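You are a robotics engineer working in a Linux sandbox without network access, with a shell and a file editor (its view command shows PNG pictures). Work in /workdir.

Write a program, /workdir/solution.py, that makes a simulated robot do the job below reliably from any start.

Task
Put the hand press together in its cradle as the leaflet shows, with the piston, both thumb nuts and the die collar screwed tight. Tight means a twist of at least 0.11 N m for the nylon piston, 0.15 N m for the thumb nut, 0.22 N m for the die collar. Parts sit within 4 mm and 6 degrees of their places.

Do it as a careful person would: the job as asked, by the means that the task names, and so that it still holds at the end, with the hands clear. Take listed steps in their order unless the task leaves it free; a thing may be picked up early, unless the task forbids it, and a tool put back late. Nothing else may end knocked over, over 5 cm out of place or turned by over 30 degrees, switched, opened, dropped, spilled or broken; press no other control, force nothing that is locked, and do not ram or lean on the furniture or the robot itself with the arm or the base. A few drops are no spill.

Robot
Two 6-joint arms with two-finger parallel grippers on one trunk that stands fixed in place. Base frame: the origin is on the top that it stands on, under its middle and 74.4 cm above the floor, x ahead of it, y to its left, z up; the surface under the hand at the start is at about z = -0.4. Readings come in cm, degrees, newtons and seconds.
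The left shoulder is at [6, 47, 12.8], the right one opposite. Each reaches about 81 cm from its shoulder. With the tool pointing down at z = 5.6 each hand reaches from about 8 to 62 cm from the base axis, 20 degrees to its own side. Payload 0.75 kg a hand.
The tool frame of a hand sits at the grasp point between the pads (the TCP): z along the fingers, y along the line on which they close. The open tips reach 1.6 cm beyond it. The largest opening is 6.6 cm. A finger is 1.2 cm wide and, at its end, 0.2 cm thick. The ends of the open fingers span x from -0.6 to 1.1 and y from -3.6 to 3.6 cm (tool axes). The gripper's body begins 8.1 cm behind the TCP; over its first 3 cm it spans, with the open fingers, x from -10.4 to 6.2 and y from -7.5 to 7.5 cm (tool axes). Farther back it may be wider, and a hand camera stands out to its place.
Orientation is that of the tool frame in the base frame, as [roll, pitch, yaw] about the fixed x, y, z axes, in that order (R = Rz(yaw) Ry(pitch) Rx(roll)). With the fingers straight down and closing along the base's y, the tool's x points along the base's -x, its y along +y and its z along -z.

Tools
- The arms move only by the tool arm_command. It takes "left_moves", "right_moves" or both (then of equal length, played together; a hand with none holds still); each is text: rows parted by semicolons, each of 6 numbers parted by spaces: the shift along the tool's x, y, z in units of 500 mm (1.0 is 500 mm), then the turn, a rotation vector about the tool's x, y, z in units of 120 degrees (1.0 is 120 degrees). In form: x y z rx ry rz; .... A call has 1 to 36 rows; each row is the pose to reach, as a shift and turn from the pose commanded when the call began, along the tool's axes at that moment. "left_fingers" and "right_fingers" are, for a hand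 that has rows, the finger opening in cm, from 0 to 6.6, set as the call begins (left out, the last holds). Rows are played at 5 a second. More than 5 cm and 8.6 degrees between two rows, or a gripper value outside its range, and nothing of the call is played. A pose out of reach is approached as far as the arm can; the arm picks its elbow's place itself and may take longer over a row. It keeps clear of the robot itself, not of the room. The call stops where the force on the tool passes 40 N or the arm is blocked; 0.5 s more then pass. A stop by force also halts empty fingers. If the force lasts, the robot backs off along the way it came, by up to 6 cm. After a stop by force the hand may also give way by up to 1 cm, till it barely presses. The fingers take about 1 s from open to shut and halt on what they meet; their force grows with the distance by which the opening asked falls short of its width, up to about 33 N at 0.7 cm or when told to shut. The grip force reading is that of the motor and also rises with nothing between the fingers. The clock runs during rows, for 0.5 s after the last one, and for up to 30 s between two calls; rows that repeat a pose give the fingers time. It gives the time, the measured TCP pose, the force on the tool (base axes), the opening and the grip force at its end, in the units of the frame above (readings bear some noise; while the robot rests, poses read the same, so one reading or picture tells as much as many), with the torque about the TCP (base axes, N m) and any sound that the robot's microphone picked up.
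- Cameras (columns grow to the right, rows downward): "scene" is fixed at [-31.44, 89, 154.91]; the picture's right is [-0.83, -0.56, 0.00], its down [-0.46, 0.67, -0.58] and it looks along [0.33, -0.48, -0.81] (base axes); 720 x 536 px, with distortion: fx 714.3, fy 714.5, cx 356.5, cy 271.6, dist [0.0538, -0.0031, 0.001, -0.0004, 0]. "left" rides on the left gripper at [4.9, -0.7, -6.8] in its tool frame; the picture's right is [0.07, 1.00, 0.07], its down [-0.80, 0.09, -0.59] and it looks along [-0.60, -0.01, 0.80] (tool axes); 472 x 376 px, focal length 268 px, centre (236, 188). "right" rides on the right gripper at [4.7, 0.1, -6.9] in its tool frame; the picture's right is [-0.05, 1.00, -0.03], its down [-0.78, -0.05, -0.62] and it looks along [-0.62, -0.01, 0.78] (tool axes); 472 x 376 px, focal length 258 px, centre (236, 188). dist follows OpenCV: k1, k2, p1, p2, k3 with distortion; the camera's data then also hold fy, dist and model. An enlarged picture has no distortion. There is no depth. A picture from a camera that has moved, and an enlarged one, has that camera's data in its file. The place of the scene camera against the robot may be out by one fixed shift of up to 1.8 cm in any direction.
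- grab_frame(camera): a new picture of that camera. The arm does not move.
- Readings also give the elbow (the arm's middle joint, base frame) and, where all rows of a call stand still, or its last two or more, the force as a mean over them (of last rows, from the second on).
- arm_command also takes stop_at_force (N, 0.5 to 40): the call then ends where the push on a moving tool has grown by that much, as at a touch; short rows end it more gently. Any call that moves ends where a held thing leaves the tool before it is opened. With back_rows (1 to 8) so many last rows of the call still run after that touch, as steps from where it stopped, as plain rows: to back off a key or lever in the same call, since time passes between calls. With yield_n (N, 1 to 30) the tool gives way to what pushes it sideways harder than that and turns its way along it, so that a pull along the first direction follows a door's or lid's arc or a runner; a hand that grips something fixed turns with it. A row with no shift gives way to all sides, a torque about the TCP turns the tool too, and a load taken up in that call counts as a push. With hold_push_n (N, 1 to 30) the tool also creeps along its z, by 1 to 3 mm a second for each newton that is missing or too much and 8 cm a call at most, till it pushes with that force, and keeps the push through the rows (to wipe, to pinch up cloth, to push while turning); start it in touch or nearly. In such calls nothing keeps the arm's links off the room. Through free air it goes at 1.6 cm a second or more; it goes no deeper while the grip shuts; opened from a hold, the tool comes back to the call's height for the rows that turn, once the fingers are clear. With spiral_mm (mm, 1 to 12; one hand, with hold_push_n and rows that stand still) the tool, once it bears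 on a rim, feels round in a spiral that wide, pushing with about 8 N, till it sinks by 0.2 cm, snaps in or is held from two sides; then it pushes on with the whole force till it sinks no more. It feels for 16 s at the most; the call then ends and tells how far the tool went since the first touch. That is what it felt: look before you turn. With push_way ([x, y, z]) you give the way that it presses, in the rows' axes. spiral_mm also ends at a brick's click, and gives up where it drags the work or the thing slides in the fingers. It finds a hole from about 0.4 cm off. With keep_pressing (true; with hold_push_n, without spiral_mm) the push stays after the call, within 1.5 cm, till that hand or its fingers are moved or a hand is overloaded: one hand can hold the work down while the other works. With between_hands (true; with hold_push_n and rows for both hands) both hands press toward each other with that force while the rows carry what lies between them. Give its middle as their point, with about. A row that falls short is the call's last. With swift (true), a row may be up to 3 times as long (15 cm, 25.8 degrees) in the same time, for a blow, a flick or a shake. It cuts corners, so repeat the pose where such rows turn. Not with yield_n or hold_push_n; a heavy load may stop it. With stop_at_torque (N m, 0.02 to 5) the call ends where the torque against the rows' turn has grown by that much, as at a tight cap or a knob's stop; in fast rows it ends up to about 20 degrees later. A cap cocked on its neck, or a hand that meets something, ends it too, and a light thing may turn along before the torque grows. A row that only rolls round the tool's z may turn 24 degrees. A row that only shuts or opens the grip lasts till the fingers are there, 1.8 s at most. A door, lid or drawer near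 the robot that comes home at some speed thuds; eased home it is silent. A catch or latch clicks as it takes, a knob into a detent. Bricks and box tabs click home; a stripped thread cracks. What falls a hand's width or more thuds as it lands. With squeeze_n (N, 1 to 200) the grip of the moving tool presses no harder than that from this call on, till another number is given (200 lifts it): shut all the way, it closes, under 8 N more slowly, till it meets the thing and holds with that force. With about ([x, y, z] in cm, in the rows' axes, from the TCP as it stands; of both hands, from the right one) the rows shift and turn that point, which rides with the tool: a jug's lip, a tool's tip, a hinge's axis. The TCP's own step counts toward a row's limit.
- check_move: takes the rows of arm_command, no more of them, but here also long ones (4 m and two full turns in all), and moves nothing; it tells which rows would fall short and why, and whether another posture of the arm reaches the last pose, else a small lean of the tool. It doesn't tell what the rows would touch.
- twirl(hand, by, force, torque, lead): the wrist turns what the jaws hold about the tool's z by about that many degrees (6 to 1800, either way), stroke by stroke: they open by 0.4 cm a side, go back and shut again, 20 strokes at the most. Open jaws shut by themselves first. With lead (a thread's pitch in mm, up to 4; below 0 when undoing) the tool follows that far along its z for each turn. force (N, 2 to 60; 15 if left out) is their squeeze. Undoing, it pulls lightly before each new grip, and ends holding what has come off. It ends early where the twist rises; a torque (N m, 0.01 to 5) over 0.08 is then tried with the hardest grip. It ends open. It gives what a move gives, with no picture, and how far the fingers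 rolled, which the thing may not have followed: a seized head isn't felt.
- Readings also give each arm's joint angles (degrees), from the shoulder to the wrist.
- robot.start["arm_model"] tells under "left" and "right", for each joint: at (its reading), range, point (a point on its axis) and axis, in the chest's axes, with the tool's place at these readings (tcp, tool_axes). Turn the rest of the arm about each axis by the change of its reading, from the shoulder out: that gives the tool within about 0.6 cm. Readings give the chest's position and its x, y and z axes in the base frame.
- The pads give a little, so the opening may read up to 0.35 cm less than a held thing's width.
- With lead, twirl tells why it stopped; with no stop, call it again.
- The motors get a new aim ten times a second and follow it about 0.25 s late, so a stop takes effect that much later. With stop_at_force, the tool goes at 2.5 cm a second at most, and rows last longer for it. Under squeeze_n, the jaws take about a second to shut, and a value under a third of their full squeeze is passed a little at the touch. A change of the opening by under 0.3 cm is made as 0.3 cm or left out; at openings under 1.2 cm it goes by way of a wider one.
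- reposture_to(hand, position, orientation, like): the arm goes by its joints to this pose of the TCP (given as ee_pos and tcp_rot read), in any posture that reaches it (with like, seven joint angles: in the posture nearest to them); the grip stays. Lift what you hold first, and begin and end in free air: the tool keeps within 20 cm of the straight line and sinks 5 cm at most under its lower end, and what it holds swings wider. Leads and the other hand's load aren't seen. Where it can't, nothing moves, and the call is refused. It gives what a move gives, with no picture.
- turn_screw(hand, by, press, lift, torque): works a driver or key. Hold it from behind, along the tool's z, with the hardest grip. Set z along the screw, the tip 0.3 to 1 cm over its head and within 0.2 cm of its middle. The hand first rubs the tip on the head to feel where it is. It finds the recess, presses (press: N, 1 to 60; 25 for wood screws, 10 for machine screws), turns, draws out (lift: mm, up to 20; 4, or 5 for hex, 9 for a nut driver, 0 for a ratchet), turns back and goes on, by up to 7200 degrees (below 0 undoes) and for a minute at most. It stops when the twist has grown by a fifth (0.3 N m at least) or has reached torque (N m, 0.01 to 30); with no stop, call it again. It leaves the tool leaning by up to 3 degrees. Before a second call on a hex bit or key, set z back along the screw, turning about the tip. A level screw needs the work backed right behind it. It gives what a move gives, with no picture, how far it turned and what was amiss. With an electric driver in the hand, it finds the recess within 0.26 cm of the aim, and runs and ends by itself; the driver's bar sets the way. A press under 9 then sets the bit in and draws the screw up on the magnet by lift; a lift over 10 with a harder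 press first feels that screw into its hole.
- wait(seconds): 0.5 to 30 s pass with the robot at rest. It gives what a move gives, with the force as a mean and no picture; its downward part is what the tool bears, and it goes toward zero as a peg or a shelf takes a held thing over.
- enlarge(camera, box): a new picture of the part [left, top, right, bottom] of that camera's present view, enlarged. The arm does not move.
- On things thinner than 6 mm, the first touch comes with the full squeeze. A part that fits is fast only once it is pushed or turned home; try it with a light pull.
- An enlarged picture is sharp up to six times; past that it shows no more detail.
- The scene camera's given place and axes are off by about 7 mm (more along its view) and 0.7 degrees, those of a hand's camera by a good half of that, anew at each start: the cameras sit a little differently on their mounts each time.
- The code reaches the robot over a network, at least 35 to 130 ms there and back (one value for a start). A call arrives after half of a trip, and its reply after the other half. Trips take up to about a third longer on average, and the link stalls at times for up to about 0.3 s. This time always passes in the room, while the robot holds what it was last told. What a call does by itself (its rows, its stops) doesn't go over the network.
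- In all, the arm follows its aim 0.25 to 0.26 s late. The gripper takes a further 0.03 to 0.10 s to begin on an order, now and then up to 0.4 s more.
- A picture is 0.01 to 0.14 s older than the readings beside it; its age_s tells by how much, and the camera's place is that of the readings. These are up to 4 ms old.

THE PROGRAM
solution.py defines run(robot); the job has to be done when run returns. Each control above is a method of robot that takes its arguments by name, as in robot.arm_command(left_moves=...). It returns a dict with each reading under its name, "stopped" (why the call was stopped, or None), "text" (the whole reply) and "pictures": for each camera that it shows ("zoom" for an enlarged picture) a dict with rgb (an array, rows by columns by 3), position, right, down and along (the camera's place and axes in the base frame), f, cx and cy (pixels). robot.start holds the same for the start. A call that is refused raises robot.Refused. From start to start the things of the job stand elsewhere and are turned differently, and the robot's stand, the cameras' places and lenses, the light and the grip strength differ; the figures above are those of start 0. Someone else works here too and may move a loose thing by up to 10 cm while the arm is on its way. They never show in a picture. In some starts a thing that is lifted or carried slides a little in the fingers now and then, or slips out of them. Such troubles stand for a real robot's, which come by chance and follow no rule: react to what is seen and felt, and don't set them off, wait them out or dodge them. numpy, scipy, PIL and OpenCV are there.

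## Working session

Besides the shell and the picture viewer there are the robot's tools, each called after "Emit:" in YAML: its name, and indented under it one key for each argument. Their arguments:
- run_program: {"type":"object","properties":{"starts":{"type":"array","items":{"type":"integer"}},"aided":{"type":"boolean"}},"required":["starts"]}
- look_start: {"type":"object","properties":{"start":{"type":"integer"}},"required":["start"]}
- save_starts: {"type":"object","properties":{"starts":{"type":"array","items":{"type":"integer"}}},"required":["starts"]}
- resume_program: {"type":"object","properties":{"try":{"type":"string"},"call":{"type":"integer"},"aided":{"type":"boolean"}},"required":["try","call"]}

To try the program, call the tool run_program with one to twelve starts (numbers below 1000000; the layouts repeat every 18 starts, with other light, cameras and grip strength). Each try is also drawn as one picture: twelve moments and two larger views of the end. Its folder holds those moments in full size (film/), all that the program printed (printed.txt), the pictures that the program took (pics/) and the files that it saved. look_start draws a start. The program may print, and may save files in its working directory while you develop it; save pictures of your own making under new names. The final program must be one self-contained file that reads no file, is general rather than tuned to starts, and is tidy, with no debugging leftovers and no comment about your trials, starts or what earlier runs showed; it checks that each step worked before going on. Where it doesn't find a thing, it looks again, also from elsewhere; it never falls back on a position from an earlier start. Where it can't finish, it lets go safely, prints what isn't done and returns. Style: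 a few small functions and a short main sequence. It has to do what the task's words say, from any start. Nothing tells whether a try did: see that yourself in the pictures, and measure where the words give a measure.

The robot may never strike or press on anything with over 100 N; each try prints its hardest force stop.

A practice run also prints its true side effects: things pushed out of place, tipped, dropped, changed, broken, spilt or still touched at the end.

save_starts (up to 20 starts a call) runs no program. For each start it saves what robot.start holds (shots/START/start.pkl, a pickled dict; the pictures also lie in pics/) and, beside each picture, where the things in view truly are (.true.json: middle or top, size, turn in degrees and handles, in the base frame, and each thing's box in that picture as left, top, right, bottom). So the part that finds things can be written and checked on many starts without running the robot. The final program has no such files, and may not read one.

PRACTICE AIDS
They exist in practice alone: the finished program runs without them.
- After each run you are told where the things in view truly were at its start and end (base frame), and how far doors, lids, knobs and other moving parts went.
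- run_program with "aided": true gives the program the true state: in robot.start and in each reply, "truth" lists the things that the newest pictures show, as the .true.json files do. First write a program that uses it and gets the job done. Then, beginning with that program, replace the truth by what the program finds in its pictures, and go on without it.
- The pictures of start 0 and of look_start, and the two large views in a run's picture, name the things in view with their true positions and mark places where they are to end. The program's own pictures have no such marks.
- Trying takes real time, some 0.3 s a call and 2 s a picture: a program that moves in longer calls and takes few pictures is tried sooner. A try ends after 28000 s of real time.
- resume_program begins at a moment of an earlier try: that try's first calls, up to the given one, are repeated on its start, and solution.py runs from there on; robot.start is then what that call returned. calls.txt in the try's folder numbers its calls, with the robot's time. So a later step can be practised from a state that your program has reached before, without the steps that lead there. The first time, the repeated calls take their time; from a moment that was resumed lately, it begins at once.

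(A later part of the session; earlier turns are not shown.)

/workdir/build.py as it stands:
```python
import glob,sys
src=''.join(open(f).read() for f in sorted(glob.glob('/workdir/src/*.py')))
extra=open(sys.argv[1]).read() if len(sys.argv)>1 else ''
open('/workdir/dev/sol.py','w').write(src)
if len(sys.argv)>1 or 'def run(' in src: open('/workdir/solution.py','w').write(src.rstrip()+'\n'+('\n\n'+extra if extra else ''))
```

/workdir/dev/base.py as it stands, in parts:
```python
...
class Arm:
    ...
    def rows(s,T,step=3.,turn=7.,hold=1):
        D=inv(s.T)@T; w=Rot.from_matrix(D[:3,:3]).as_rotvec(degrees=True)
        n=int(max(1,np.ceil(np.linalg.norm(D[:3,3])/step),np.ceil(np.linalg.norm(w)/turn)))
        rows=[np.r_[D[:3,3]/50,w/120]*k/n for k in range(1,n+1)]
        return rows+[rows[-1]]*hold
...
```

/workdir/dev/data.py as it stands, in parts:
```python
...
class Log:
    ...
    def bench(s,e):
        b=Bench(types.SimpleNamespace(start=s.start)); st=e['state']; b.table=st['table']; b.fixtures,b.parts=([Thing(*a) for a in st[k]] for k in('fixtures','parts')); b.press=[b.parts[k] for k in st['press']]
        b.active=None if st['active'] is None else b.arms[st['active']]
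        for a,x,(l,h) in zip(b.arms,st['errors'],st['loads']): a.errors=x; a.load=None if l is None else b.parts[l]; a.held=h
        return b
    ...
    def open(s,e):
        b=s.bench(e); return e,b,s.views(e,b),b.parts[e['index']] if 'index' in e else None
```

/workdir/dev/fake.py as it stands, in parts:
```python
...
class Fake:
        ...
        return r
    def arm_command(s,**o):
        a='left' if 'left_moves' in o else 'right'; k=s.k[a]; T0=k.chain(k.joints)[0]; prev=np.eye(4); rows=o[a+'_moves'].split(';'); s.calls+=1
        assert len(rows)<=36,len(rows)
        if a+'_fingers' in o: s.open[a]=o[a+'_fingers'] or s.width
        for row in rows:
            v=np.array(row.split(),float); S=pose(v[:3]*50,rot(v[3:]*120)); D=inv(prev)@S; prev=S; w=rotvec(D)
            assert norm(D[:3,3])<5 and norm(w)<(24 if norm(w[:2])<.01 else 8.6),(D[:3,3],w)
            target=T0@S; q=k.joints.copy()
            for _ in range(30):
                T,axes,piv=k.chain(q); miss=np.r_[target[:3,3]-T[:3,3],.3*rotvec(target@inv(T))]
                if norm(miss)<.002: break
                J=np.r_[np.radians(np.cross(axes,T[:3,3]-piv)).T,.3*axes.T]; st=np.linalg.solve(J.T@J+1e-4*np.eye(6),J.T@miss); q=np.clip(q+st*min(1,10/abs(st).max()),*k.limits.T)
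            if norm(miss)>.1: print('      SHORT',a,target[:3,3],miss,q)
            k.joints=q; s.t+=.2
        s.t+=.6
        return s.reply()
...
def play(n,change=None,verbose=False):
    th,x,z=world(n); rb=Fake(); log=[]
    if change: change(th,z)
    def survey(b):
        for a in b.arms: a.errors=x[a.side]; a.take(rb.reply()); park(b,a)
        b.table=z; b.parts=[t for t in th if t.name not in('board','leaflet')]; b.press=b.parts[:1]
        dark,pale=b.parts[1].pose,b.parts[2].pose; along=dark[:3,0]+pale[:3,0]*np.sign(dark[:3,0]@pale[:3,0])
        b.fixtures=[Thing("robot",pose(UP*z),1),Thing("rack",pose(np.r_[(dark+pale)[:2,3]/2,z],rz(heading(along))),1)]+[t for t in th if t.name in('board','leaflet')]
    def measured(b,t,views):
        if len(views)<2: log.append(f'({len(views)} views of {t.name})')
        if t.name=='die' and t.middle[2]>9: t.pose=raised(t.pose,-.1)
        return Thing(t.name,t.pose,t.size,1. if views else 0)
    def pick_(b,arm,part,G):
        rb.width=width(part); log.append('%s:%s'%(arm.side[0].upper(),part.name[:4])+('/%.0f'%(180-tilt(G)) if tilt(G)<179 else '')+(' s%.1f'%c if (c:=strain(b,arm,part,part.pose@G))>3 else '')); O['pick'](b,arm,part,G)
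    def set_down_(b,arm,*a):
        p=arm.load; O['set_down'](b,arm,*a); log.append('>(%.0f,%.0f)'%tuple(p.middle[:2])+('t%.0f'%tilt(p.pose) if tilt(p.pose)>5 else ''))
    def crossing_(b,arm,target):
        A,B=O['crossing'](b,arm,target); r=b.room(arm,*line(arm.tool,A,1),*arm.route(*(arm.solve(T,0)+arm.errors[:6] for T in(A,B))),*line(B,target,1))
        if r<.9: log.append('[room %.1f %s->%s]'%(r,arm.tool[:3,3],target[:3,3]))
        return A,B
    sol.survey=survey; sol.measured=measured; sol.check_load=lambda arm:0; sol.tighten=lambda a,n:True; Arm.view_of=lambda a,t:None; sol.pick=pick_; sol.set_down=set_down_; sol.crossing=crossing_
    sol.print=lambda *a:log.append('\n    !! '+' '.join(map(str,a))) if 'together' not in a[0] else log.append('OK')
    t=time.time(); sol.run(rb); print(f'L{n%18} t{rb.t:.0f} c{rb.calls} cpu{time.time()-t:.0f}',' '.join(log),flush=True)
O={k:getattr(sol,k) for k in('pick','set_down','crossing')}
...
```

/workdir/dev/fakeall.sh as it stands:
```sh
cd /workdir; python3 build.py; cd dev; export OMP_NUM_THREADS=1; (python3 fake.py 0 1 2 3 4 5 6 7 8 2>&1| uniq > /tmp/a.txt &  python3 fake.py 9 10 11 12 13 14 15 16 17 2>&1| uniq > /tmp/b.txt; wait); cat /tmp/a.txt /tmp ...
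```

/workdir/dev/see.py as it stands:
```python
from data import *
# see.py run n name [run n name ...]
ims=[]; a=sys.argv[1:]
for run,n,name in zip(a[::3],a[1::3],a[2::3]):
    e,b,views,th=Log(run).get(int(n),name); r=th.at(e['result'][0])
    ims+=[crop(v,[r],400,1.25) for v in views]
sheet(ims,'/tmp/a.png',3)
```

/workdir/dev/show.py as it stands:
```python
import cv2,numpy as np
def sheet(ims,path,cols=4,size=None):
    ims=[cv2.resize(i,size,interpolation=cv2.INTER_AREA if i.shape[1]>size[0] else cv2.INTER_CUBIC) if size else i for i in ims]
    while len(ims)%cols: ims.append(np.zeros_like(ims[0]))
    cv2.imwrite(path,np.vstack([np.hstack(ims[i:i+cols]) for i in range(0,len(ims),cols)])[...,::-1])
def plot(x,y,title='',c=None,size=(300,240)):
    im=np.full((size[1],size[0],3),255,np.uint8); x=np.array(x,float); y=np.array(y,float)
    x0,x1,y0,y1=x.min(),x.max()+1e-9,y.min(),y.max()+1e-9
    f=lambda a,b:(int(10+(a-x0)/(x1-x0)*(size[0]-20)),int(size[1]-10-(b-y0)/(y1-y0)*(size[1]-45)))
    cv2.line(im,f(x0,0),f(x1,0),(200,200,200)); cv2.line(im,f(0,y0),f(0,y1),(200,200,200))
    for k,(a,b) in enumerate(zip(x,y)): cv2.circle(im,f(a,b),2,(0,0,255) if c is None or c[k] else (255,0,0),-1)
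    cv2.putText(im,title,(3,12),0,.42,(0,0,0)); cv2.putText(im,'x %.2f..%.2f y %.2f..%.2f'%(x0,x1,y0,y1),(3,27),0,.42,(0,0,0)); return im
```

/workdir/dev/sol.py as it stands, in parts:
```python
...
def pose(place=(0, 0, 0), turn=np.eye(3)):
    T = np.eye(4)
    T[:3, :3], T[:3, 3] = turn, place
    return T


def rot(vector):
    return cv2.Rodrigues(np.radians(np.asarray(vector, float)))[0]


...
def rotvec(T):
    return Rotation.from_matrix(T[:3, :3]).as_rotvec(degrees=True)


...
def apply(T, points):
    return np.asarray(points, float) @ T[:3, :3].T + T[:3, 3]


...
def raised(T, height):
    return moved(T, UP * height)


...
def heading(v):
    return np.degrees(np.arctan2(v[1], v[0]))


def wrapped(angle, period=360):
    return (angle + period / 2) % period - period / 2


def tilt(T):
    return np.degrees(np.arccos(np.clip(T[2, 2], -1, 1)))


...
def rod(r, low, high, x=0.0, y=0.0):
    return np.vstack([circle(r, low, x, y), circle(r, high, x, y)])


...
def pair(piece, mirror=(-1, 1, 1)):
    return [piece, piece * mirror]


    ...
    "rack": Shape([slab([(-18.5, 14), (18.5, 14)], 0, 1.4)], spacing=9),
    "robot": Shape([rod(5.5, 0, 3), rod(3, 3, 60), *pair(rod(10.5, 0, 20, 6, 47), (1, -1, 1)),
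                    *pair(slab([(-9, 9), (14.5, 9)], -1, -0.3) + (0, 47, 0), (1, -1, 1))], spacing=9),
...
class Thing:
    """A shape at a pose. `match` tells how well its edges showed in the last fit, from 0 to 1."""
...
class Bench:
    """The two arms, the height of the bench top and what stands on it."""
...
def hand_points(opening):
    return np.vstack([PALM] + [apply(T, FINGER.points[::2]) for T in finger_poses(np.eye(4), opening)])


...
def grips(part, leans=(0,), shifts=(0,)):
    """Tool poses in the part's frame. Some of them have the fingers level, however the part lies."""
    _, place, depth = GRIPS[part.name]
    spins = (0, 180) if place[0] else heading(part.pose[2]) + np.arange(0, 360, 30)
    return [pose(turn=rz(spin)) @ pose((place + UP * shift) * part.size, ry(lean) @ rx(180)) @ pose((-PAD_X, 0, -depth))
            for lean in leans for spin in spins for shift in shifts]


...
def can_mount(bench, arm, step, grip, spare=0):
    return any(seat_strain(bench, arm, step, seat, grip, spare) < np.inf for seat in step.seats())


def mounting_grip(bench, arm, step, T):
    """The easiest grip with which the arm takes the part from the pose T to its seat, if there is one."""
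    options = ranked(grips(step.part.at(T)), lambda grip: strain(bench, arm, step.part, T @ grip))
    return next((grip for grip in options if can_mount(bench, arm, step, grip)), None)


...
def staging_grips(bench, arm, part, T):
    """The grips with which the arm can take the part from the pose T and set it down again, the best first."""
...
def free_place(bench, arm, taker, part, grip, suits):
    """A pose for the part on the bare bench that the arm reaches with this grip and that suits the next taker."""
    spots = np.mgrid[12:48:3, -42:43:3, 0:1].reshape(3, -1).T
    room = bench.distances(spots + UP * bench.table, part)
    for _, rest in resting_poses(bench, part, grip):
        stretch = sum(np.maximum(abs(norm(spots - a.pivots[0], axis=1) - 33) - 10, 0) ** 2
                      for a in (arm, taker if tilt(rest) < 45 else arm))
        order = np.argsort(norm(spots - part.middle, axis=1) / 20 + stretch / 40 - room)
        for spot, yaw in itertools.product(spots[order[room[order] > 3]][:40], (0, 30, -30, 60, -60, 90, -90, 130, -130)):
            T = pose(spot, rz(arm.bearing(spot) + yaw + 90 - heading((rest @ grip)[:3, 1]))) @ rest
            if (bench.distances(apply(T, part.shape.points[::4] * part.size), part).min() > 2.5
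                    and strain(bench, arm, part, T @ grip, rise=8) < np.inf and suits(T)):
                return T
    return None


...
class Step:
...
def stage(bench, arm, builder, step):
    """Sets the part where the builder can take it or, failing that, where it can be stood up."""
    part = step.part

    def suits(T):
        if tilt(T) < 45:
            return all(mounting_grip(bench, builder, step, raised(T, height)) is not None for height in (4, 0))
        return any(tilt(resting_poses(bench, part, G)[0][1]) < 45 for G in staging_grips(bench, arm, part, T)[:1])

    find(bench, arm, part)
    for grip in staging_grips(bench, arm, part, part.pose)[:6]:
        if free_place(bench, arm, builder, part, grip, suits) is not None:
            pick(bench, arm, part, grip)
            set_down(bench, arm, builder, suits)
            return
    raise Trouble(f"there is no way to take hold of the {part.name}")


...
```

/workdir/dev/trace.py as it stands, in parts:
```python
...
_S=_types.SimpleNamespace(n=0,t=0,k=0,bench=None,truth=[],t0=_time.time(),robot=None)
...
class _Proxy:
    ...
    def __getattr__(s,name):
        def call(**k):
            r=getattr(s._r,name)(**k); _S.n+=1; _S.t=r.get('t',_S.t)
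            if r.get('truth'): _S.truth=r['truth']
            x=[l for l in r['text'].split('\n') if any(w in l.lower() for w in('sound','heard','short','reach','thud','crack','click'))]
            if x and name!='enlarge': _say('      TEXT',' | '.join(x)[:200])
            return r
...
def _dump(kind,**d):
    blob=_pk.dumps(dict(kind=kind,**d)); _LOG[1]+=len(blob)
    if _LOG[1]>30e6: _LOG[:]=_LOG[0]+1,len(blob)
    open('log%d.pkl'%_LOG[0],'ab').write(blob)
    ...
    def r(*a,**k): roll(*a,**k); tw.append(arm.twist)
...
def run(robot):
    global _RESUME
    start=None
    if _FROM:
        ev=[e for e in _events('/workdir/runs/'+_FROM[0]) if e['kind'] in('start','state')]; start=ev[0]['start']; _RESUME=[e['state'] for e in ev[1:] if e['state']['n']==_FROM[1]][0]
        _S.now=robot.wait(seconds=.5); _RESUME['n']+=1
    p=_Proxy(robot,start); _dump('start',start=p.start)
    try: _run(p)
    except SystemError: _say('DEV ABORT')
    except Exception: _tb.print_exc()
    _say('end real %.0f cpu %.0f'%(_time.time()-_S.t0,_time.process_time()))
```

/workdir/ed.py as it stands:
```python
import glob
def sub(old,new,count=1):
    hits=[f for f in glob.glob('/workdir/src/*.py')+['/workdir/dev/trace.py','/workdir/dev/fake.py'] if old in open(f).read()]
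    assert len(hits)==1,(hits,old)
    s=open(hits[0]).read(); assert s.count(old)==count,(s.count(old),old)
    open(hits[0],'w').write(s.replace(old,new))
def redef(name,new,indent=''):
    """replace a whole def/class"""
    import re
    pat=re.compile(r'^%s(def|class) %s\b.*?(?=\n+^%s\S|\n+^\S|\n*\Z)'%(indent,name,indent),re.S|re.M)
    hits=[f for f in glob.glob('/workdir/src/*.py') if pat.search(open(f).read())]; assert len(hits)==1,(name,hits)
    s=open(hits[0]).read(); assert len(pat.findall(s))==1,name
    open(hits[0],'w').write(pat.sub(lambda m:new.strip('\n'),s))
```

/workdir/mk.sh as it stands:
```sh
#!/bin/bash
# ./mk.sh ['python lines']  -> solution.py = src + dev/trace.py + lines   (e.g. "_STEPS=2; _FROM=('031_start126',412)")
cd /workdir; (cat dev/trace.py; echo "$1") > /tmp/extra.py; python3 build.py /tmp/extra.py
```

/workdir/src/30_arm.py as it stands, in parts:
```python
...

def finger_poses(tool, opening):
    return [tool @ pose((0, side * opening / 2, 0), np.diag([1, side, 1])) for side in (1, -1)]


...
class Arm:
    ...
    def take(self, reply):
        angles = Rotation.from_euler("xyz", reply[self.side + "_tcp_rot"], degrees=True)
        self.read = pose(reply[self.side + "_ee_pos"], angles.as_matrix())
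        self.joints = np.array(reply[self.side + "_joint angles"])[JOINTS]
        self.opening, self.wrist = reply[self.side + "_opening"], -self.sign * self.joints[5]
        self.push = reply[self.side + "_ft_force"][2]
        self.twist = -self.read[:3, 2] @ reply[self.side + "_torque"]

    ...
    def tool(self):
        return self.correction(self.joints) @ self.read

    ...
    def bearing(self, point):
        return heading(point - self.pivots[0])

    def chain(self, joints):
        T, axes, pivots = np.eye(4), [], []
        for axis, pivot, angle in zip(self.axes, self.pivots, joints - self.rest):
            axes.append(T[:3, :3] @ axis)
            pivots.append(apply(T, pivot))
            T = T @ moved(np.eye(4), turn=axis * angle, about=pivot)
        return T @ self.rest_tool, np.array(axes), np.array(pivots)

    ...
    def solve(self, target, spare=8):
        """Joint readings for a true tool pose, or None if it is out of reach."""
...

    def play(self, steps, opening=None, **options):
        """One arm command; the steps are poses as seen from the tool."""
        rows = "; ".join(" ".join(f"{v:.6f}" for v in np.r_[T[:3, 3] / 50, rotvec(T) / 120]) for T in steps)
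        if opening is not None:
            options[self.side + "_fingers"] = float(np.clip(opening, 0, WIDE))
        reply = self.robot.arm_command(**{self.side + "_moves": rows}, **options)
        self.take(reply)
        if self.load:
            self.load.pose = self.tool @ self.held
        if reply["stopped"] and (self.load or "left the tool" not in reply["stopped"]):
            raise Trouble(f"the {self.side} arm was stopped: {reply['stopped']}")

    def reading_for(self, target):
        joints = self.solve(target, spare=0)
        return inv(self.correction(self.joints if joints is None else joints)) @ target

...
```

```bash
cd /workdir; python3 - <<'E'
from ed import *
sub("*pair(rod(10.5, 0, 20, 6, 47), (1, -1, 1))","*pair(rod(6, 0, 20, 6, 47), (1, -1, 1))")
sub('''def finger_poses(tool, opening):''','''def rows_for(steps):
    return "; ".join(" ".join(f"{v:.6f}" for v in np.r_[T[:3, 3] / 50, rotvec(T) / 120]) for T in steps)


def finger_poses(tool, opening):''')
sub('''        rows = "; ".join(" ".join(f"{v:.6f}" for v in np.r_[T[:3, 3] / 50, rotvec(T) / 120]) for T in steps)
        if opening''','''        if opening''')
sub('''{self.side + "_moves": rows}, **options)''','''{self.side + "_moves": rows_for(steps)}, **options)''')
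sub('''    def play(self, steps''','''    def allows(self, target):
        """Whether the tool can be at this pose without coming too near the robot's own body."""
        step = inv(self.read) @ self.reading_for(raised(target, -0.5))
        return "no clear posture" not in self.robot.check_move(**{self.side + "_moves": rows_for([step])})["text"]

    def play(self, steps''')
sub("if can_mount(bench, arm, step, grip)), None)","if can_mount(bench, arm, step, grip) and arm.allows(T @ grip)), None)")
sub("rise=8) < np.inf and suits(T)):","rise=8) < np.inf and arm.allows(T @ grip) and suits(T)):")
sub('''    for grip in staging_grips(bench, arm, part, part.pose)[:6]:
''','''    allowed = (grip for grip in staging_grips(bench, arm, part, part.pose) if arm.allows(part.pose @ grip))
    for grip in itertools.islice(allowed, 6):
''')
sub('''    def arm_command(s,**o):''','''    def check_move(s,**o):
        a='left' if 'left_moves' in o else 'right'; k=s.k[a]; v=np.array(o[a+'_moves'].split(),float); s.checks+=1
        P=apply(k.chain(k.joints)[0]@pose(v[:3]*50,rot(v[3:]*120)),hand_points(s.open[a]))
        return dict(text='no clear posture' if norm(P-k.pivots[0]*(1,1,0),axis=1).min()<13 else '')
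    checks=0
    def arm_command(s,**o):''')
sub("if len(views)<2: log","if len(views)<2 and sys._getframe(1).f_code.co_name!='pick': log")
sub("c{rb.calls} ","c{rb.calls}+{rb.checks} ")
E
bash dev/fakeall.sh | sed 's/\[room 0.[89][^]]*\][^]]*\]\]//g'
```

```text
L0 t1104 c544+23 cpu11 L:pale R:pist/45 s3.9 >(15,-27) R:pist R:barr L:dark R:nut R:nut R:die R:coll OK
L1 t1335 c646+51 cpu20 L:pale R:pist/45 s5.1 >(12,-9) L:pist R:barr  >(12,-3)  L:barr L:dark R:nut  >(12,-3)  L:nut R:nut R:die  >(12,-3)  L:die R:coll  >(12,-3)  L:coll OK
L2 t1148 c571+41 cpu13 L:pale >(15,-12) R:pale s4.5 R:pist/55 >(24,-42) R:pist R:barr L:dark >(15,-12) R:dark s4.4 R:nut R:nut R:die R:coll OK
L3 t1158 c563+37 cpu14 L:pale >(12,-6) R:pale s4.3 R:pist/65 >(21,-24) R:pist R:barr L:dark >(12,-6) R:dark s4.3 R:nut R:nut R:die R:coll OK
L4 t1135 c569+39 cpu13 L:pale >(15,-9) R:pale s4.6 R:pist/65 >(24,-39) R:pist R:barr L:dark >(15,-9) R:dark s4.6 R:nut R:nut R:die R:coll OK
L5 t1342 c624+51 cpu25 L:pale R:pist/65 s3.1 [room 0.6 [ 45.4 -32.9   7.8]->[14.7 -3.3  7.4]] >(15,-3) L:pist R:barr >(15,-0) L:barr L:dark R:nut R:nut >(15,-0) L:nut R:die >(15,-0) L:die R:coll >(15,-0) L:coll OK
L6 t1163 c584+41 cpu14 L:pale >(15,-9) R:pale s4.5 R:pist/55 s3.8 >(24,-42) R:pist R:barr L:dark >(15,-9) R:dark s4.5 R:nut R:nut R:die R:coll OK
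L7 t1125 c545+23 cpu12 L:pale R:pist/65 s3.1 >(21,-30) R:pist R:barr L:dark R:nut R:nut R:die R:coll OK
L8 t1289 c611+51 cpu18 L:pale R:pist/55 >(12,-3) L:pist R:barr >(12,-3) L:barr L:dark R:nut  >(12,-3)  L:nut R:nut R:die/35 s3.7 >(15,-3) L:die R:coll [room 0.6 [ 31.  -35.8   5.3]->[11.9 -2.7  5.2]] >(12,-3)  L:coll OK
L9 t1209 c578+40 cpu16 L:pale R:pist/90 >(45,-42)t90 R:pist/65 s3.6 >(45,-42) R:pist R:barr  >(12,-3)  L:barr L:dark R:nut R:nut  >(12,-3)  L:nut R:die R:coll OK
L10 t1393 c683+58 cpu19 L:pale R:pist/65 s3.2 >(15,-0) L:pist R:barr >(15,-0) L:barr L:dark R:nut >(15,-0) L:nut R:nut/20 >(15,-0) L:nut R:die >(15,-0) L:die R:coll >(15,-0) L:coll OK
L11 t1122 c536+25 cpu12 L:pale R:pist/55 >(18,-30) R:pist R:barr L:dark R:nut R:nut R:die R:coll OK
L12 t1316 c614+54 cpu22 L:pale R:pist/90 >(18,-30)t90 R:pist/65 s4.6 >(18,-30) R:pist R:barr >(15,-0) L:barr L:dark R:nut R:nut >(15,-0) L:nut R:die >(15,-0) L:die R:coll >(15,-0) L:coll OK
L13 t1303 c622+62 cpu23 L:pale R:pist/45 s7.3 >(18,-0) L:pist R:barr >(15,-0) L:barr L:dark R:nut >(15,-0) L:nut R:nut/20 >(12,-24) R:nut R:die >(15,-0) L:die R:coll >(15,-0) L:coll OK
L14 t1172 c580+37 cpu16 L:pale >(12,-15) R:pale s4.4 R:pist/55 >(42,-27) R:pist R:barr L:dark >(12,-15) R:dark s4.4 R:nut R:nut R:die R:coll OK
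L15 t1106 c524+23 cpu12 L:pale R:pist/45 s4.1 >(15,-27) R:pist R:barr L:dark R:nut R:nut R:die R:coll OK
L16 t1240 c559+66 cpu26 L:pale R:pist/65 >(12,-3) L:pist R:barr >(15,-0) L:barr L:dark R:nut >(15,-0) L:nut R:nut R:die >(15,-0) L:die 
    !! collar: there is no way to take hold of the collar 
    !! Stopped, as the collar could not be fitted. Not fitted: collar.
L17 t1318 c606+51 cpu21 L:pale R:pist/45 s3.4 >(21,18) L:pist R:barr >(12,6) L:barr L:dark R:nut >(12,3) L:nut R:nut R:die >(12,-0) L:die R:coll >(12,-0) L:coll OK
```

```bash
cd /workdir; cat > exp/probe_body2.py <<'E'
def run(robot):
    b=Bench(robot); a=b.arms[0]
    t=[t for t in robot.start['truth'] if 'collar' in t['name']]; print(t and t[0]['centre'])
    cz=[t for t in robot.start['truth'] if 'cradle' in t['name']][0]; s=cz['size'][0]/31.2; z=cz['centre'][2]-4.54*s
    th=Thing('collar',pose((16.7,-38.3,z)),s); be=a.bearing(th.middle); print(z,s)
    for op in (6.6,4.9):
        a.grip(op)
        for lean in (0,20,-20,35,-35):
            print(op,lean,' '.join('%d%s'%(wrapped(heading(G[:3,1])-be-90),'+' if a.allows(th.pose@G) else '-') for G in grips(th,(lean,)) if a.solve(th.pose@G) is not None))
E
python3 build.py exp/probe_body2.py
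```

```text
(no output)
```

Emit:
run_program:
  starts: [16]
  aided: true

```text
start 16: the program ran to its end; ended at 12 s after 90 calls; force stops 0; side effects: none; picture: runs/033_start16/film.png
truly, at the start (base frame, cm): pale press bar middle [28.3, 48.1, 2.8], turned -122.0 degrees; brass barrel middle [36.2, -19.5, 3.4], turned -157.0 degrees; dark press bar middle [37.5, 43.9, 2.2], turned -124.0 degrees; steel die middle [29.4, -14.3, 1.1], turned -55.0 degrees; nylon piston middle [19.9, -30.1, 1.7], turned 72.0 degrees; thumb nut middle [25.5, -46.4, 0.4], turned -1.0 degrees; thumb nut middle [19.6, -16.8, 1.1], turned 64.0 degrees; die collar middle [16.7, -38.3, 0.4], turned 9.0 degrees; press cradle middle [28.3, 6.6, 4.1], turned -97.0 degrees; ribbed bar board middle [32.9, 46.0, 0.6], turned -115.0 degrees; brass parts board middle [28.4, -24.6, 0.7], turned -93.0 degrees; hand press leaflet middle [58.2, -0.5, 12.9], turned -91.0 degrees
truly, at the end (base frame, cm): pale press bar middle [28.3, 48.1, 2.8], turned -122.0 degrees; brass barrel middle [36.2, -19.5, 3.4], turned -157.0 degrees; dark press bar middle [37.5, 43.9, 2.2], turned -124.0 degrees; steel die middle [29.4, -14.3, 1.1], turned -55.0 degrees; nylon piston middle [19.9, -30.1, 1.7], turned 72.0 degrees; thumb nut middle [25.5, -46.4, 0.4], turned -1.0 degrees; thumb nut middle [19.6, -16.8, 1.1], turned 64.0 degrees; die collar middle [16.7, -38.3, 0.4], turned 9.0 degrees; press cradle middle [28.3, 6.6, 4.1], turned -97.0 degrees; ribbed bar board middle [32.9, 46.0, 0.6], turned -115.0 degrees; brass parts board middle [28.4, -24.6, 0.7], turned -93.0 degrees; hand press leaflet middle [58.2, -0.5, 12.9], turned -91.0 degrees
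[16.7, -38.3, 0.4]
-0.3526923076923083 0.9807692307692308
6.6 0 140- -159- -129- -99- -69- -39- -9- 20- 50- 80- 110-
6.6 20 140- -129- -99- -69- -39- 50- 80- 110-
6.6 -20 140- -129- -99- -69- -39- -9+ 20+ 50- 80- 110-
6.6 35 -129- -99- -69- 50- 80- 110-
6.6 -35 -129- -99- -69- -39+ -9+ 20+ 50+ 80- 110-
4.9 0 140- -159- -129- -99- -69- -39- -9- 20- 50- 80- 110-
4.9 20 140- -129- -99- -69- -39- 50- 80- 110-
4.9 -20 140- -129- -99- -69- -39- -9+ 20+ 50- 80- 110-
4.9 35 -129+ -99- -69- 50- 80- 110-
4.9 -35 -129- -99- -69- -39+ -9+ 20+ 50+ 80- 110-
```

```bash
cd /workdir; sed -i 's/axis=1).min()<13 else/axis=1).min()<12.3 else/' dev/fake.py; python3 build.py; (cd dev; python3 fake.py 16); ./mk.sh "_FROM=('031_start130',857)"
```

```text
L16 t1273 c603+51 cpu18 L:pale R:pist/65 >(12,-3) L:pist R:barr >(15,-0) L:barr L:dark R:nut >(15,-0) L:nut R:nut R:die >(15,-0) L:die R:coll/20 s4.0 >(15,-0) L:coll OK
```

Emit:
resume_program:
  try: "031_start130"
  call: 857
  aided: true

```text
start 130: the program ran to its end; ended at 1642 s after 406 calls; force stops 1, the hardest at 42 N; side effects: hp dark bar is still touched; hp nut is still touched; picture: runs/034_start130/film.png
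truly, at the start (base frame, cm): pale press bar middle [22.8, 17.0, 3.2], turned 103.0 degrees; brass barrel middle [43.5, -46.8, 3.8], turned -25.0 degrees; dark press bar middle [33.6, 19.2, 2.6], turned 107.0 degrees; steel die middle [50.2, -51.9, 1.5], turned 25.0 degrees; nylon piston middle [34.8, -55.8, 2.1], turned 0.0 degrees; thumb nut middle [42.7, -36.8, 0.7], turned -74.0 degrees; thumb nut middle [40.2, -56.0, 1.5], turned -118.0 degrees; die collar middle [55.6, -56.7, 1.5], turned -145.0 degrees; press cradle middle [30.8, -20.8, 4.4], turned -75.0 degrees; brass parts board middle [42.7, -55.4, 1.1], turned -45.0 degrees; hand press leaflet middle [61.3, -11.6, 13.2], turned -78.0 degrees; ribbed bar board middle [27.7, 18.1, 1.0], turned -77.0 degrees
truly, at the end (base frame, cm): pale press bar middle [31.4, -19.8, 8.1], turned -79.0 degrees; brass barrel middle [31.0, -20.8, 12.4], turned -79.0 degrees; dark press bar middle [31.2, -20.4, 10.4], turned 102.0 degrees; steel die middle [50.2, -51.9, 1.5], turned 25.0 degrees; nylon piston middle [31.1, -20.6, 11.2], turned 27.0 degrees; thumb nut middle [42.7, -36.8, 0.7], turned -74.0 degrees; thumb nut middle [30.1, -16.0, 12.4], turned -72.0 degrees; die collar middle [55.6, -56.7, 1.5], turned -145.0 degrees; press cradle middle [31.0, -20.8, 4.4], turned -76.0 degrees; hand press leaflet middle [61.3, -11.6, 13.2], turned -78.0 degrees; ribbed bar board middle [27.7, 18.1, 1.0], turned -77.0 degrees; brass parts board middle [42.7, -55.4, 1.1], turned -45.0 degrees
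w the measured one
1153  1499 attempt
1166  1513    see r nut 3 m0.68 at [ 30.17 -16.1    8.95] moved [ 0.22  0.01 -0.6 ] tilt 2.3 true d[ 0.3  0.1 -0. ] tilt 0 yaw 158.0
1166  1513    see r barrel 3 m0.77 at [ 31.3  -20.83   9.68] moved [ 0.19 -0.03 -0.02] tilt 0.9 true d[ 0.3  0.1 -0. ] tilt 0 yaw -76.0
1166  1513  begun nut [ 0.02 -0.25  0.13] tilt 2.3 yaw -32.0
nut: the right arm was stopped: stopped in row 8 (right hand): the arm was blocked (hand on something outside); the commanded pose is now the measured one
1177  1531 attempt
1188  1542    see r nut 3 m0.67 at [ 30.18 -16.14   8.95] moved [ 0.02 -0.04 -0.  ] tilt 1.1 true d[ 0.3  0.2 -0.1] tilt 0 yaw 121.0
1188  1542    see r barrel 3 m0.78 at [ 31.32 -20.86   9.7 ] moved [ 0.02 -0.03  0.02] tilt 0.7 true d[ 0.2  0.1 -0. ] tilt 0 yaw -76.0
1188  1542  begun nut [ 0.04 -0.21  0.1 ] tilt 1.1 yaw -32.1
nut: the right arm was stopped: stopped in row 7 (right hand): the arm was blocked (hand on something outside); the commanded pose is now the measured one
1208  1574 attempt
1220  1587    see r nut 3 m0.68 at [ 30.24 -16.09   8.89] moved [ 0.06  0.06 -0.05] tilt 1.3 true d[ 0.2  0.1 -0. ] tilt 0 yaw -56.0
1220  1587    see r barrel 3 m0.79 at [ 31.27 -20.84   9.69] moved [-0.04  0.02 -0.  ] tilt 0.7 true d[ 0.3  0.2 -0. ] tilt 0 yaw -78.0
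1220  1587  finish nut False [ 0.03 -0.38  0.05] tilt 1.3 yaw -32.5
1220  1587 attempt
1221  1587       TEXT every row is in reach
1228  1597    see r barrel 3 m0.72 at [ 31.29 -20.82   9.68] moved [ 0.01  0.02 -0.01] tilt 0.2 true d[ 0.3  0.2 -0. ] tilt 0 yaw -78.0
1236  1606    see r nut 3 m0.66 at [ 30.24 -16.08   8.9 ] moved [0. 0. 0.] tilt 0.8 true d[ 0.2  0.1 -0. ] tilt 0 yaw -56.0
1237  1606       TEXT every row is in reach
1237  1606  pick right nut lean 0 strain 1.2
1243  1613    see r nut 1 m0.73 at [ 30.28 -16.08   8.85] moved [ 0.04  0.   -0.05] tilt 4.0 true d[ 0.3  0.1 -0.1] tilt 0 yaw -56.0
1253  1625    sink 0.83 [ 0.06  0.12 -0.96] push -2
1256  1629    hand nut m0.67 open -0.19 shift [ 0.12 -0.02  0.05] turn [ 0.1 -5.7 -0. ] true d[ 0.2  0.  -0.1] tilt 10 yaw -43.0
1260  1633    hand nut m0.63 open -0.11 shift [ 0.04 -0.01  0.06] turn [-0.1 -2.9 -0. ] true d[0.2 0.  0.1] tilt 15 yaw -71.0
nut: the right arm was stopped: stopped in row 17 (right hand): the force on the tool passed its limit at 42 N (the readings are from after the stop); the commanded pose is now the measured one
1263  1642 attempt
1263  1642 DEV ABORT
1263  1642 end real 1847 cpu 8
```

```bash
cd /workdir; grep -v "every row" runs/034_start130/printed.txt | cut -c1-190 | head -48; ls runs/034_start130/film
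```

```text
 858     0 ===== dark bar real 1038
 858     0 attempt
 876  1079    see r dark bar 3 m0.74 at [ 31.04 -20.84  13.13] moved [ 0.02  0.01 -0.03] tilt 6.0 true d[0.2 0.2 0. ] tilt 6 yaw 104.0
 876  1079    see r barrel 3 m0.00 at [ 30.98 -20.87   9.69] moved [0. 0. 0.] tilt 0.7 true d[ 0.2  0.1 -0. ] tilt 0 yaw -75.0
 876  1079  begun dark bar [ 0.08 -0.11  5.57] tilt 6.0 yaw -1.0
 879  1089    home 0 [ 0.03  0.02 -0.05] [ 0.2 -0.   0. ] elbow 100
 893  1109    sink 6.37 [ 0.03 -0.01 -5.92] push 4
 912  1121    see r dark bar 3 m0.73 at [ 31.09 -20.74   7.55] moved [ 0.05  0.1  -0.01] tilt 0.3 true d[ 0.3  0.2 -0.1] tilt 0 yaw 105.0
 912  1121    see r barrel 3 m0.73 at [ 31.09 -20.74   9.66] moved [ 0.11  0.12 -0.03] tilt 0.1 true d[ 0.3  0.2 -0. ] tilt 0 yaw -76.0
 912  1121  finish dark bar True [ 0.01 -0.01  0.02] tilt 0.3 yaw 0.3
 912  1121 ===== nut real 1116
 912  1121 attempt
 913  1121       TEXT right hand would fall short: row 1 (row 1: joint 6 at its end (1 is at the shoulder); short by 29.4 cm and 126.0 degrees; another posture of the arm reaches the last po
 920  1129    see r barrel 3 m0.72 at [ 31.06 -20.75   9.68] moved [-0.03 -0.01  0.03] tilt 0.0 true d[ 0.3  0.1 -0. ] tilt 0 yaw -76.0
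 927  1140    see r nut 3 m0.15 at [ 39.97 -56.19   1.24] moved [-0.49 -0.24 -0.05] tilt 2.4 true d[-2.7  7.2 -0.3] tilt 0 yaw -120.0
 964  1181 scan 7
 964  1181  seek nut [ 42.96 -63.34   1.37] tilt 4
nut: the nut was not where it was expected
 964  1181 attempt
 971  1190    see r barrel 3 m0.74 at [ 31.07 -20.75   9.72] moved [ 0.01 -0.    0.04] tilt 0.0 true d[0.3 0.1 0. ] tilt 0 yaw -76.0
 977  1201    see r nut 3 m0.69 at [ 42.92 -63.26   1.51] moved [-0.04  0.07  0.15] tilt 1.6 true d[0.2 0.1 0. ] tilt 0 yaw -120.0
 978  1201  pick right nut lean 0 strain 0.3
 983  1210    see r nut 1 m0.74 at [ 42.94 -63.3    1.45] moved [ 0.02 -0.04 -0.06] tilt 4.5 true d[ 0.2  0.1 -0. ] tilt 0 yaw -120.0
 992  1222    sink 0.65 [ 0.03 -0.02 -0.35] push -2
 996  1226    hand nut m0.75 open -0.13 shift [ 0.01 -0.03  0.06] turn [0.1 2.3 0. ] true d[ 0.2  0.1 -0. ] tilt 1 yaw -121.0
1001  1236    hand nut m0.77 open -0.13 shift [-0.02  0.01  0.  ] turn [ 0.   0.2 -0. ] true d[ 0.3  0.2 -0.1] tilt 4 yaw -45.0
1006  1252    home 3 [ 0.03  0.02 -0.01] [ 0.1 -0.2 -0.2] elbow 100
1007  1252    hand nut m0.78 open -0.13 shift [ 0.02 -0.02  0.02] turn [ 0.1 -0.1  0. ] true d[ 0.3  0.1 -0.1] tilt 4 yaw -46.0
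1014  1260    sink 1.14 [ 0.09  0.09 -1.14] push 4
1015  1260    hand nut m0.70 open -0.20 shift [-0.02  0.01  0.01] turn [ 0.1 -1.1 -0. ] true d[ 0.3  0.1 -0.2] tilt 2 yaw -55.0
1015  1260  lower nut True height 0.38
1030  1279    see r nut 3 m0.66 at [ 29.95 -16.11   9.56] moved [ 0.07 -0.04  0.08] tilt 1.6 true d[ 0.2  0.1 -0. ] tilt 0 yaw -55.0
1030  1279    see r barrel 3 m0.79 at [ 31.11 -20.8    9.7 ] moved [ 0.04 -0.05 -0.02] tilt 0.4 true d[ 0.2  0.1 -0. ] tilt 0 yaw -76.0
1030  1279  begun nut [ 0.   -0.17  0.68] tilt 1.6 yaw -30.7
nut: the right arm was stopped: stopped in row 7 (right hand): the arm was blocked (hand on something outside); the commanded pose is now the measured one
1153  1499 attempt
1166  1513    see r nut 3 m0.68 at [ 30.17 -16.1    8.95] moved [ 0.22  0.01 -0.6 ] tilt 2.3 true d[ 0.3  0.1 -0. ] tilt 0 yaw 158.0
1166  1513    see r barrel 3 m0.77 at [ 31.3  -20.83   9.68] moved [ 0.19 -0.03 -0.02] tilt 0.9 true d[ 0.3  0.1 -0. ] tilt 0 yaw -76.0
1166  1513  begun nut [ 0.02 -0.25  0.13] tilt 2.3 yaw -32.0
nut: the right arm was stopped: stopped in row 8 (right hand): the arm was blocked (hand on something outside); the commanded pose is now the measured one
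1177  1531 attempt
1188  1542    see r nut 3 m0.67 at [ 30.18 -16.14   8.95] moved [ 0.02 -0.04 -0.  ] tilt 1.1 true d[ 0.3  0.2 -0.1] tilt 0 yaw 121.0
1188  1542    see r barrel 3 m0.78 at [ 31.32 -20.86   9.7 ] moved [ 0.02 -0.03  0.02] tilt 0.7 true d[ 0.2  0.1 -0. ] tilt 0 yaw -76.0
1188  1542  begun nut [ 0.04 -0.21  0.1 ] tilt 1.1 yaw -32.1
nut: the right arm was stopped: stopped in row 7 (right hand): the arm was blocked (hand on something outside); the commanded pose is now the measured one
1208  1574 attempt
1220  1587    see r nut 3 m0.68 at [ 30.24 -16.09   8.89] moved [ 0.06  0.06 -0.05] tilt 1.3 true d[ 0.2  0.1 -0. ] tilt 0 yaw -56.0
1220  1587    see r barrel 3 m0.79 at [ 31.27 -20.84   9.69] moved [-0.04  0.02 -0.  ] tilt 0.7 true d[ 0.3  0.2 -0. ] tilt 0 yaw -78.0
00_0s.png
01_43s.png
02_95s.png
03_139s.png
04_245s.png
05_376s.png
06_585s.png
07_766s.png
08_944s.png
09_1106s.png
10_1372s.png
11_1642s.png
```

View /workdir/runs/034_start130/film.png

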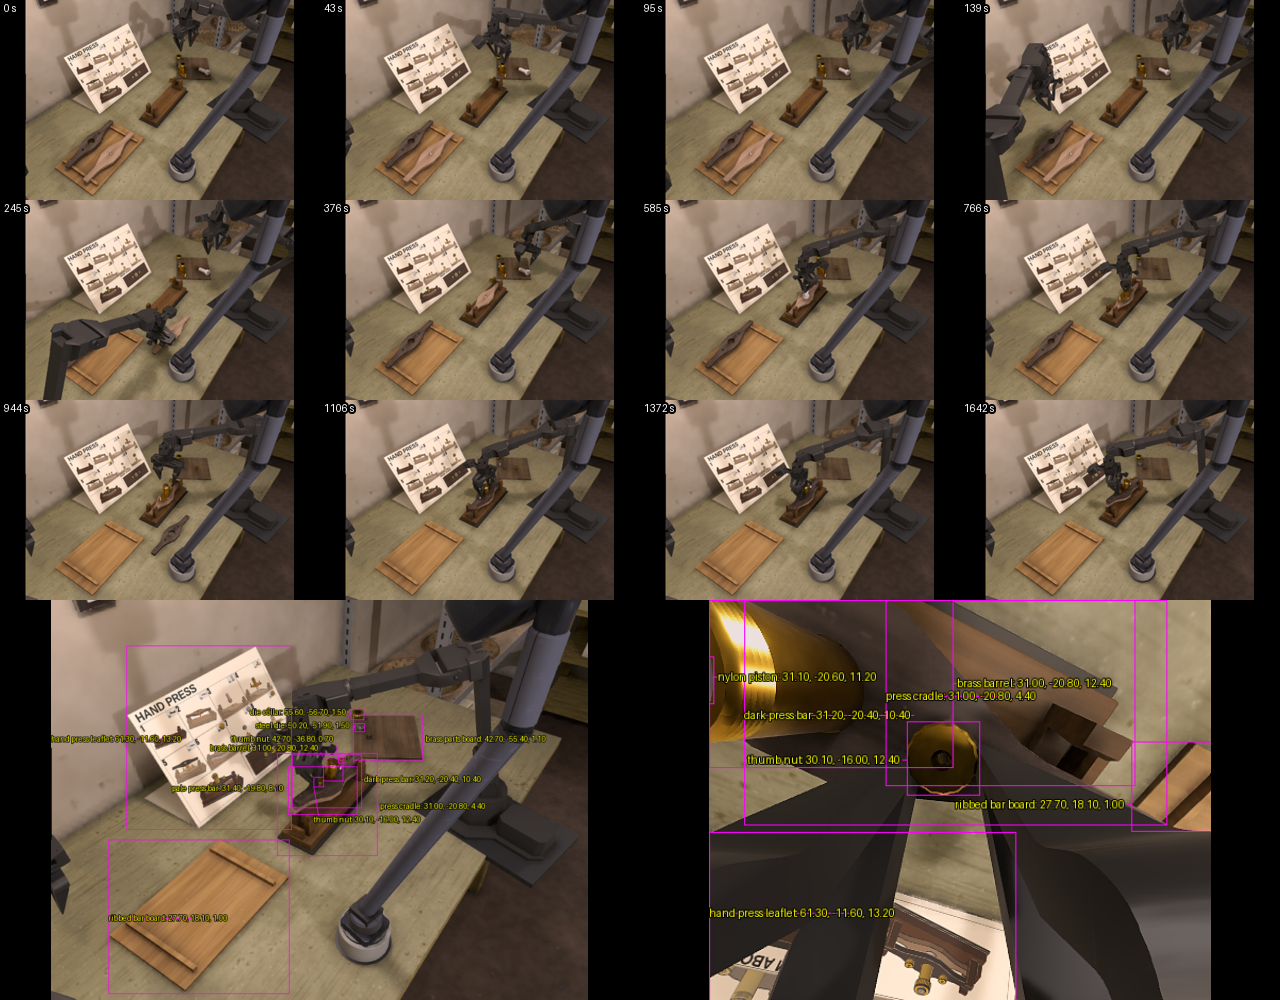

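```bash
cd /workdir; wc -l runs/034_start130/calls.txt; sed -n '1,2p;1150,1156p' runs/034_start130/calls.txt; python3 - <<'E'
from ed import *
sub('''            if x and name!='enlarge': _say''','''            if name=='arm_command':
                side='left' if 'left_moves' in k else 'right'; rows=k[side+'_moves'].split(';')
                _dump('call',n=_S.n,t=_S.t,side=side,rows=len(rows),last=np.array(rows[-1].split(),float)*[50,50,50,120,120,120],opts={a:b for a,b in k.items() if 'moves' not in a},
                      where=[f.name for f in _tb.extract_stack()[:-2] if f.name not in('_','<lambda>')][-4:],reply={a:b for a,b in r.items() if a.startswith(side) or a=='stopped'})
            if x and name not in('enlarge','check_move'): _say''')
E
cat > dev/calls.py <<'E'
from data import *
L=Log(sys.argv[1]); a,z=map(int,sys.argv[2:4]); b=L.bench([e for e in L.ev if e['kind']=='state'][0]); A={x.side:x for x in b.arms}
for e in L.ev:
    if e['kind']=='call' and a<=e['n']<=z:
        arm=A[e['side']]; r=e['reply']; arm.take(r); s=e['side']
        print(e['n'],'/'.join(e['where'][-2:]),e['rows'],'cmd',np.round(e['last'][[0,1,2,5]],2),*e['opts'].values(),'at',arm.tool[:3,3],'w%.0f'%arm.wrist,'lean%.1f'%(180-tilt(arm.tool)),'o%.2f'%arm.opening,'g%.0f'%r[s+'_grasp_force'],'F',np.round(r[s+'_ft_force']).astype(int),'tw%.2f'%arm.twist,(r['stopped'] or '')[:50])
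E

```

```text
1263 runs/034_start130/calls.txt
1 2.8 s arm_command
2 5.2 s arm_command
1150 1493.7 s arm_command
1151 1494.8 s arm_command
1152 1496.8 s arm_command
1153 1498.7 s arm_command
1154 1501.3 s arm_command
1155 1502.9 s arm_command
1156 1505.4 s arm_command
```

```bash
cd /workdir; python3 - <<'E'
from ed import *
sub("if e['kind'] in('start','state')]; start","if e['kind'] in('start','state','measured')]; start")
E
./mk.sh "_FROM=('034_start130',1030); _TRIES=2"; cd dev; python3 see.py 034_start130 1030 barrel 034_start130 1220 barrel 034_start130 971 barrel
```

```text
(no output)
```

Emit:
resume_program:
  try: "034_start130"
  call: 1030
  aided: true

```text
start 130: the program ran to its end; ended at 1603 s after 206 calls; force stops 0; side effects: hp nut is still touched; hp barrel is still touched; picture: runs/035_start130/film.png
truly, at the start (base frame, cm): pale press bar middle [22.8, 17.0, 3.2], turned 103.0 degrees; brass barrel middle [43.5, -46.8, 3.8], turned -25.0 degrees; dark press bar middle [33.6, 19.2, 2.6], turned 107.0 degrees; steel die middle [50.2, -51.9, 1.5], turned 25.0 degrees; nylon piston middle [34.8, -55.8, 2.1], turned 0.0 degrees; thumb nut middle [42.7, -36.8, 0.7], turned -74.0 degrees; thumb nut middle [40.2, -56.0, 1.5], turned -118.0 degrees; die collar middle [55.6, -56.7, 1.5], turned -145.0 degrees; press cradle middle [30.8, -20.8, 4.4], turned -75.0 degrees; brass parts board middle [42.7, -55.4, 1.1], turned -45.0 degrees; hand press leaflet middle [61.3, -11.6, 13.2], turned -78.0 degrees; ribbed bar board middle [27.7, 18.1, 1.0], turned -77.0 degrees
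truly, at the end (base frame, cm): pale press bar middle [30.4, -21.2, 5.6], turned -75.0 degrees; brass barrel middle [30.0, -21.3, 10.0], turned -76.0 degrees; dark press bar middle [30.2, -21.2, 8.0], turned 105.0 degrees; steel die middle [50.2, -51.9, 1.5], turned 25.0 degrees; nylon piston middle [30.1, -21.2, 8.8], turned 33.0 degrees; thumb nut middle [28.9, -16.5, 9.3], turned -85.0 degrees; press cradle middle [30.4, -21.1, 4.7], turned -75.0 degrees; hand press leaflet middle [61.3, -11.6, 13.2], turned -78.0 degrees; ribbed bar board middle [27.7, 18.1, 1.0], turned -77.0 degrees; brass parts board middle [42.7, -55.4, 1.1], turned -45.0 degrees
1031     0 ===== nut real 205
1031     0 attempt
1041  1288    see r nut 3 m0.67 at [ 29.93 -16.11   9.56] moved [ 0.05 -0.04  0.09] tilt 2.3 true d[ 0.2  0.1 -0. ] tilt 0 yaw -55.0
1041  1288    see r barrel 3 m0.78 at [ 31.1  -20.81   9.69] moved [ 0.03 -0.06 -0.03] tilt 0.3 true d[ 0.2  0.1 -0. ] tilt 0 yaw -76.0
1041  1288  begun nut [ 0.04 -0.18  0.68] tilt 2.3 yaw -31.4
nut: the right arm was stopped: stopped in row 8 (right hand): the arm was blocked (hand on something outside); the commanded pose is now the measured one
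1155  1474 attempt
1166  1486    see r nut 3 m0.67 at [ 29.83 -16.08   9.14] moved [-0.1   0.03 -0.42] tilt 2.3 true d[ 0.2  0.1 -0.1] tilt 0 yaw 74.0
1166  1486    see r barrel 3 m0.78 at [ 31.08 -20.78   9.69] moved [-0.02  0.03 -0.  ] tilt 0.6 true d[ 0.3  0.1 -0. ] tilt 0 yaw -75.0
1166  1486  begun nut [ 0.07 -0.05  0.3 ] tilt 2.3 yaw -30.2
nut: the right arm was stopped: stopped in row 7 (right hand): the arm was blocked (hand on something outside); the commanded pose is now the measured one
1236  1603 attempt
1236  1603 DEV ABORT
1236  1603 end real 746 cpu 2
```

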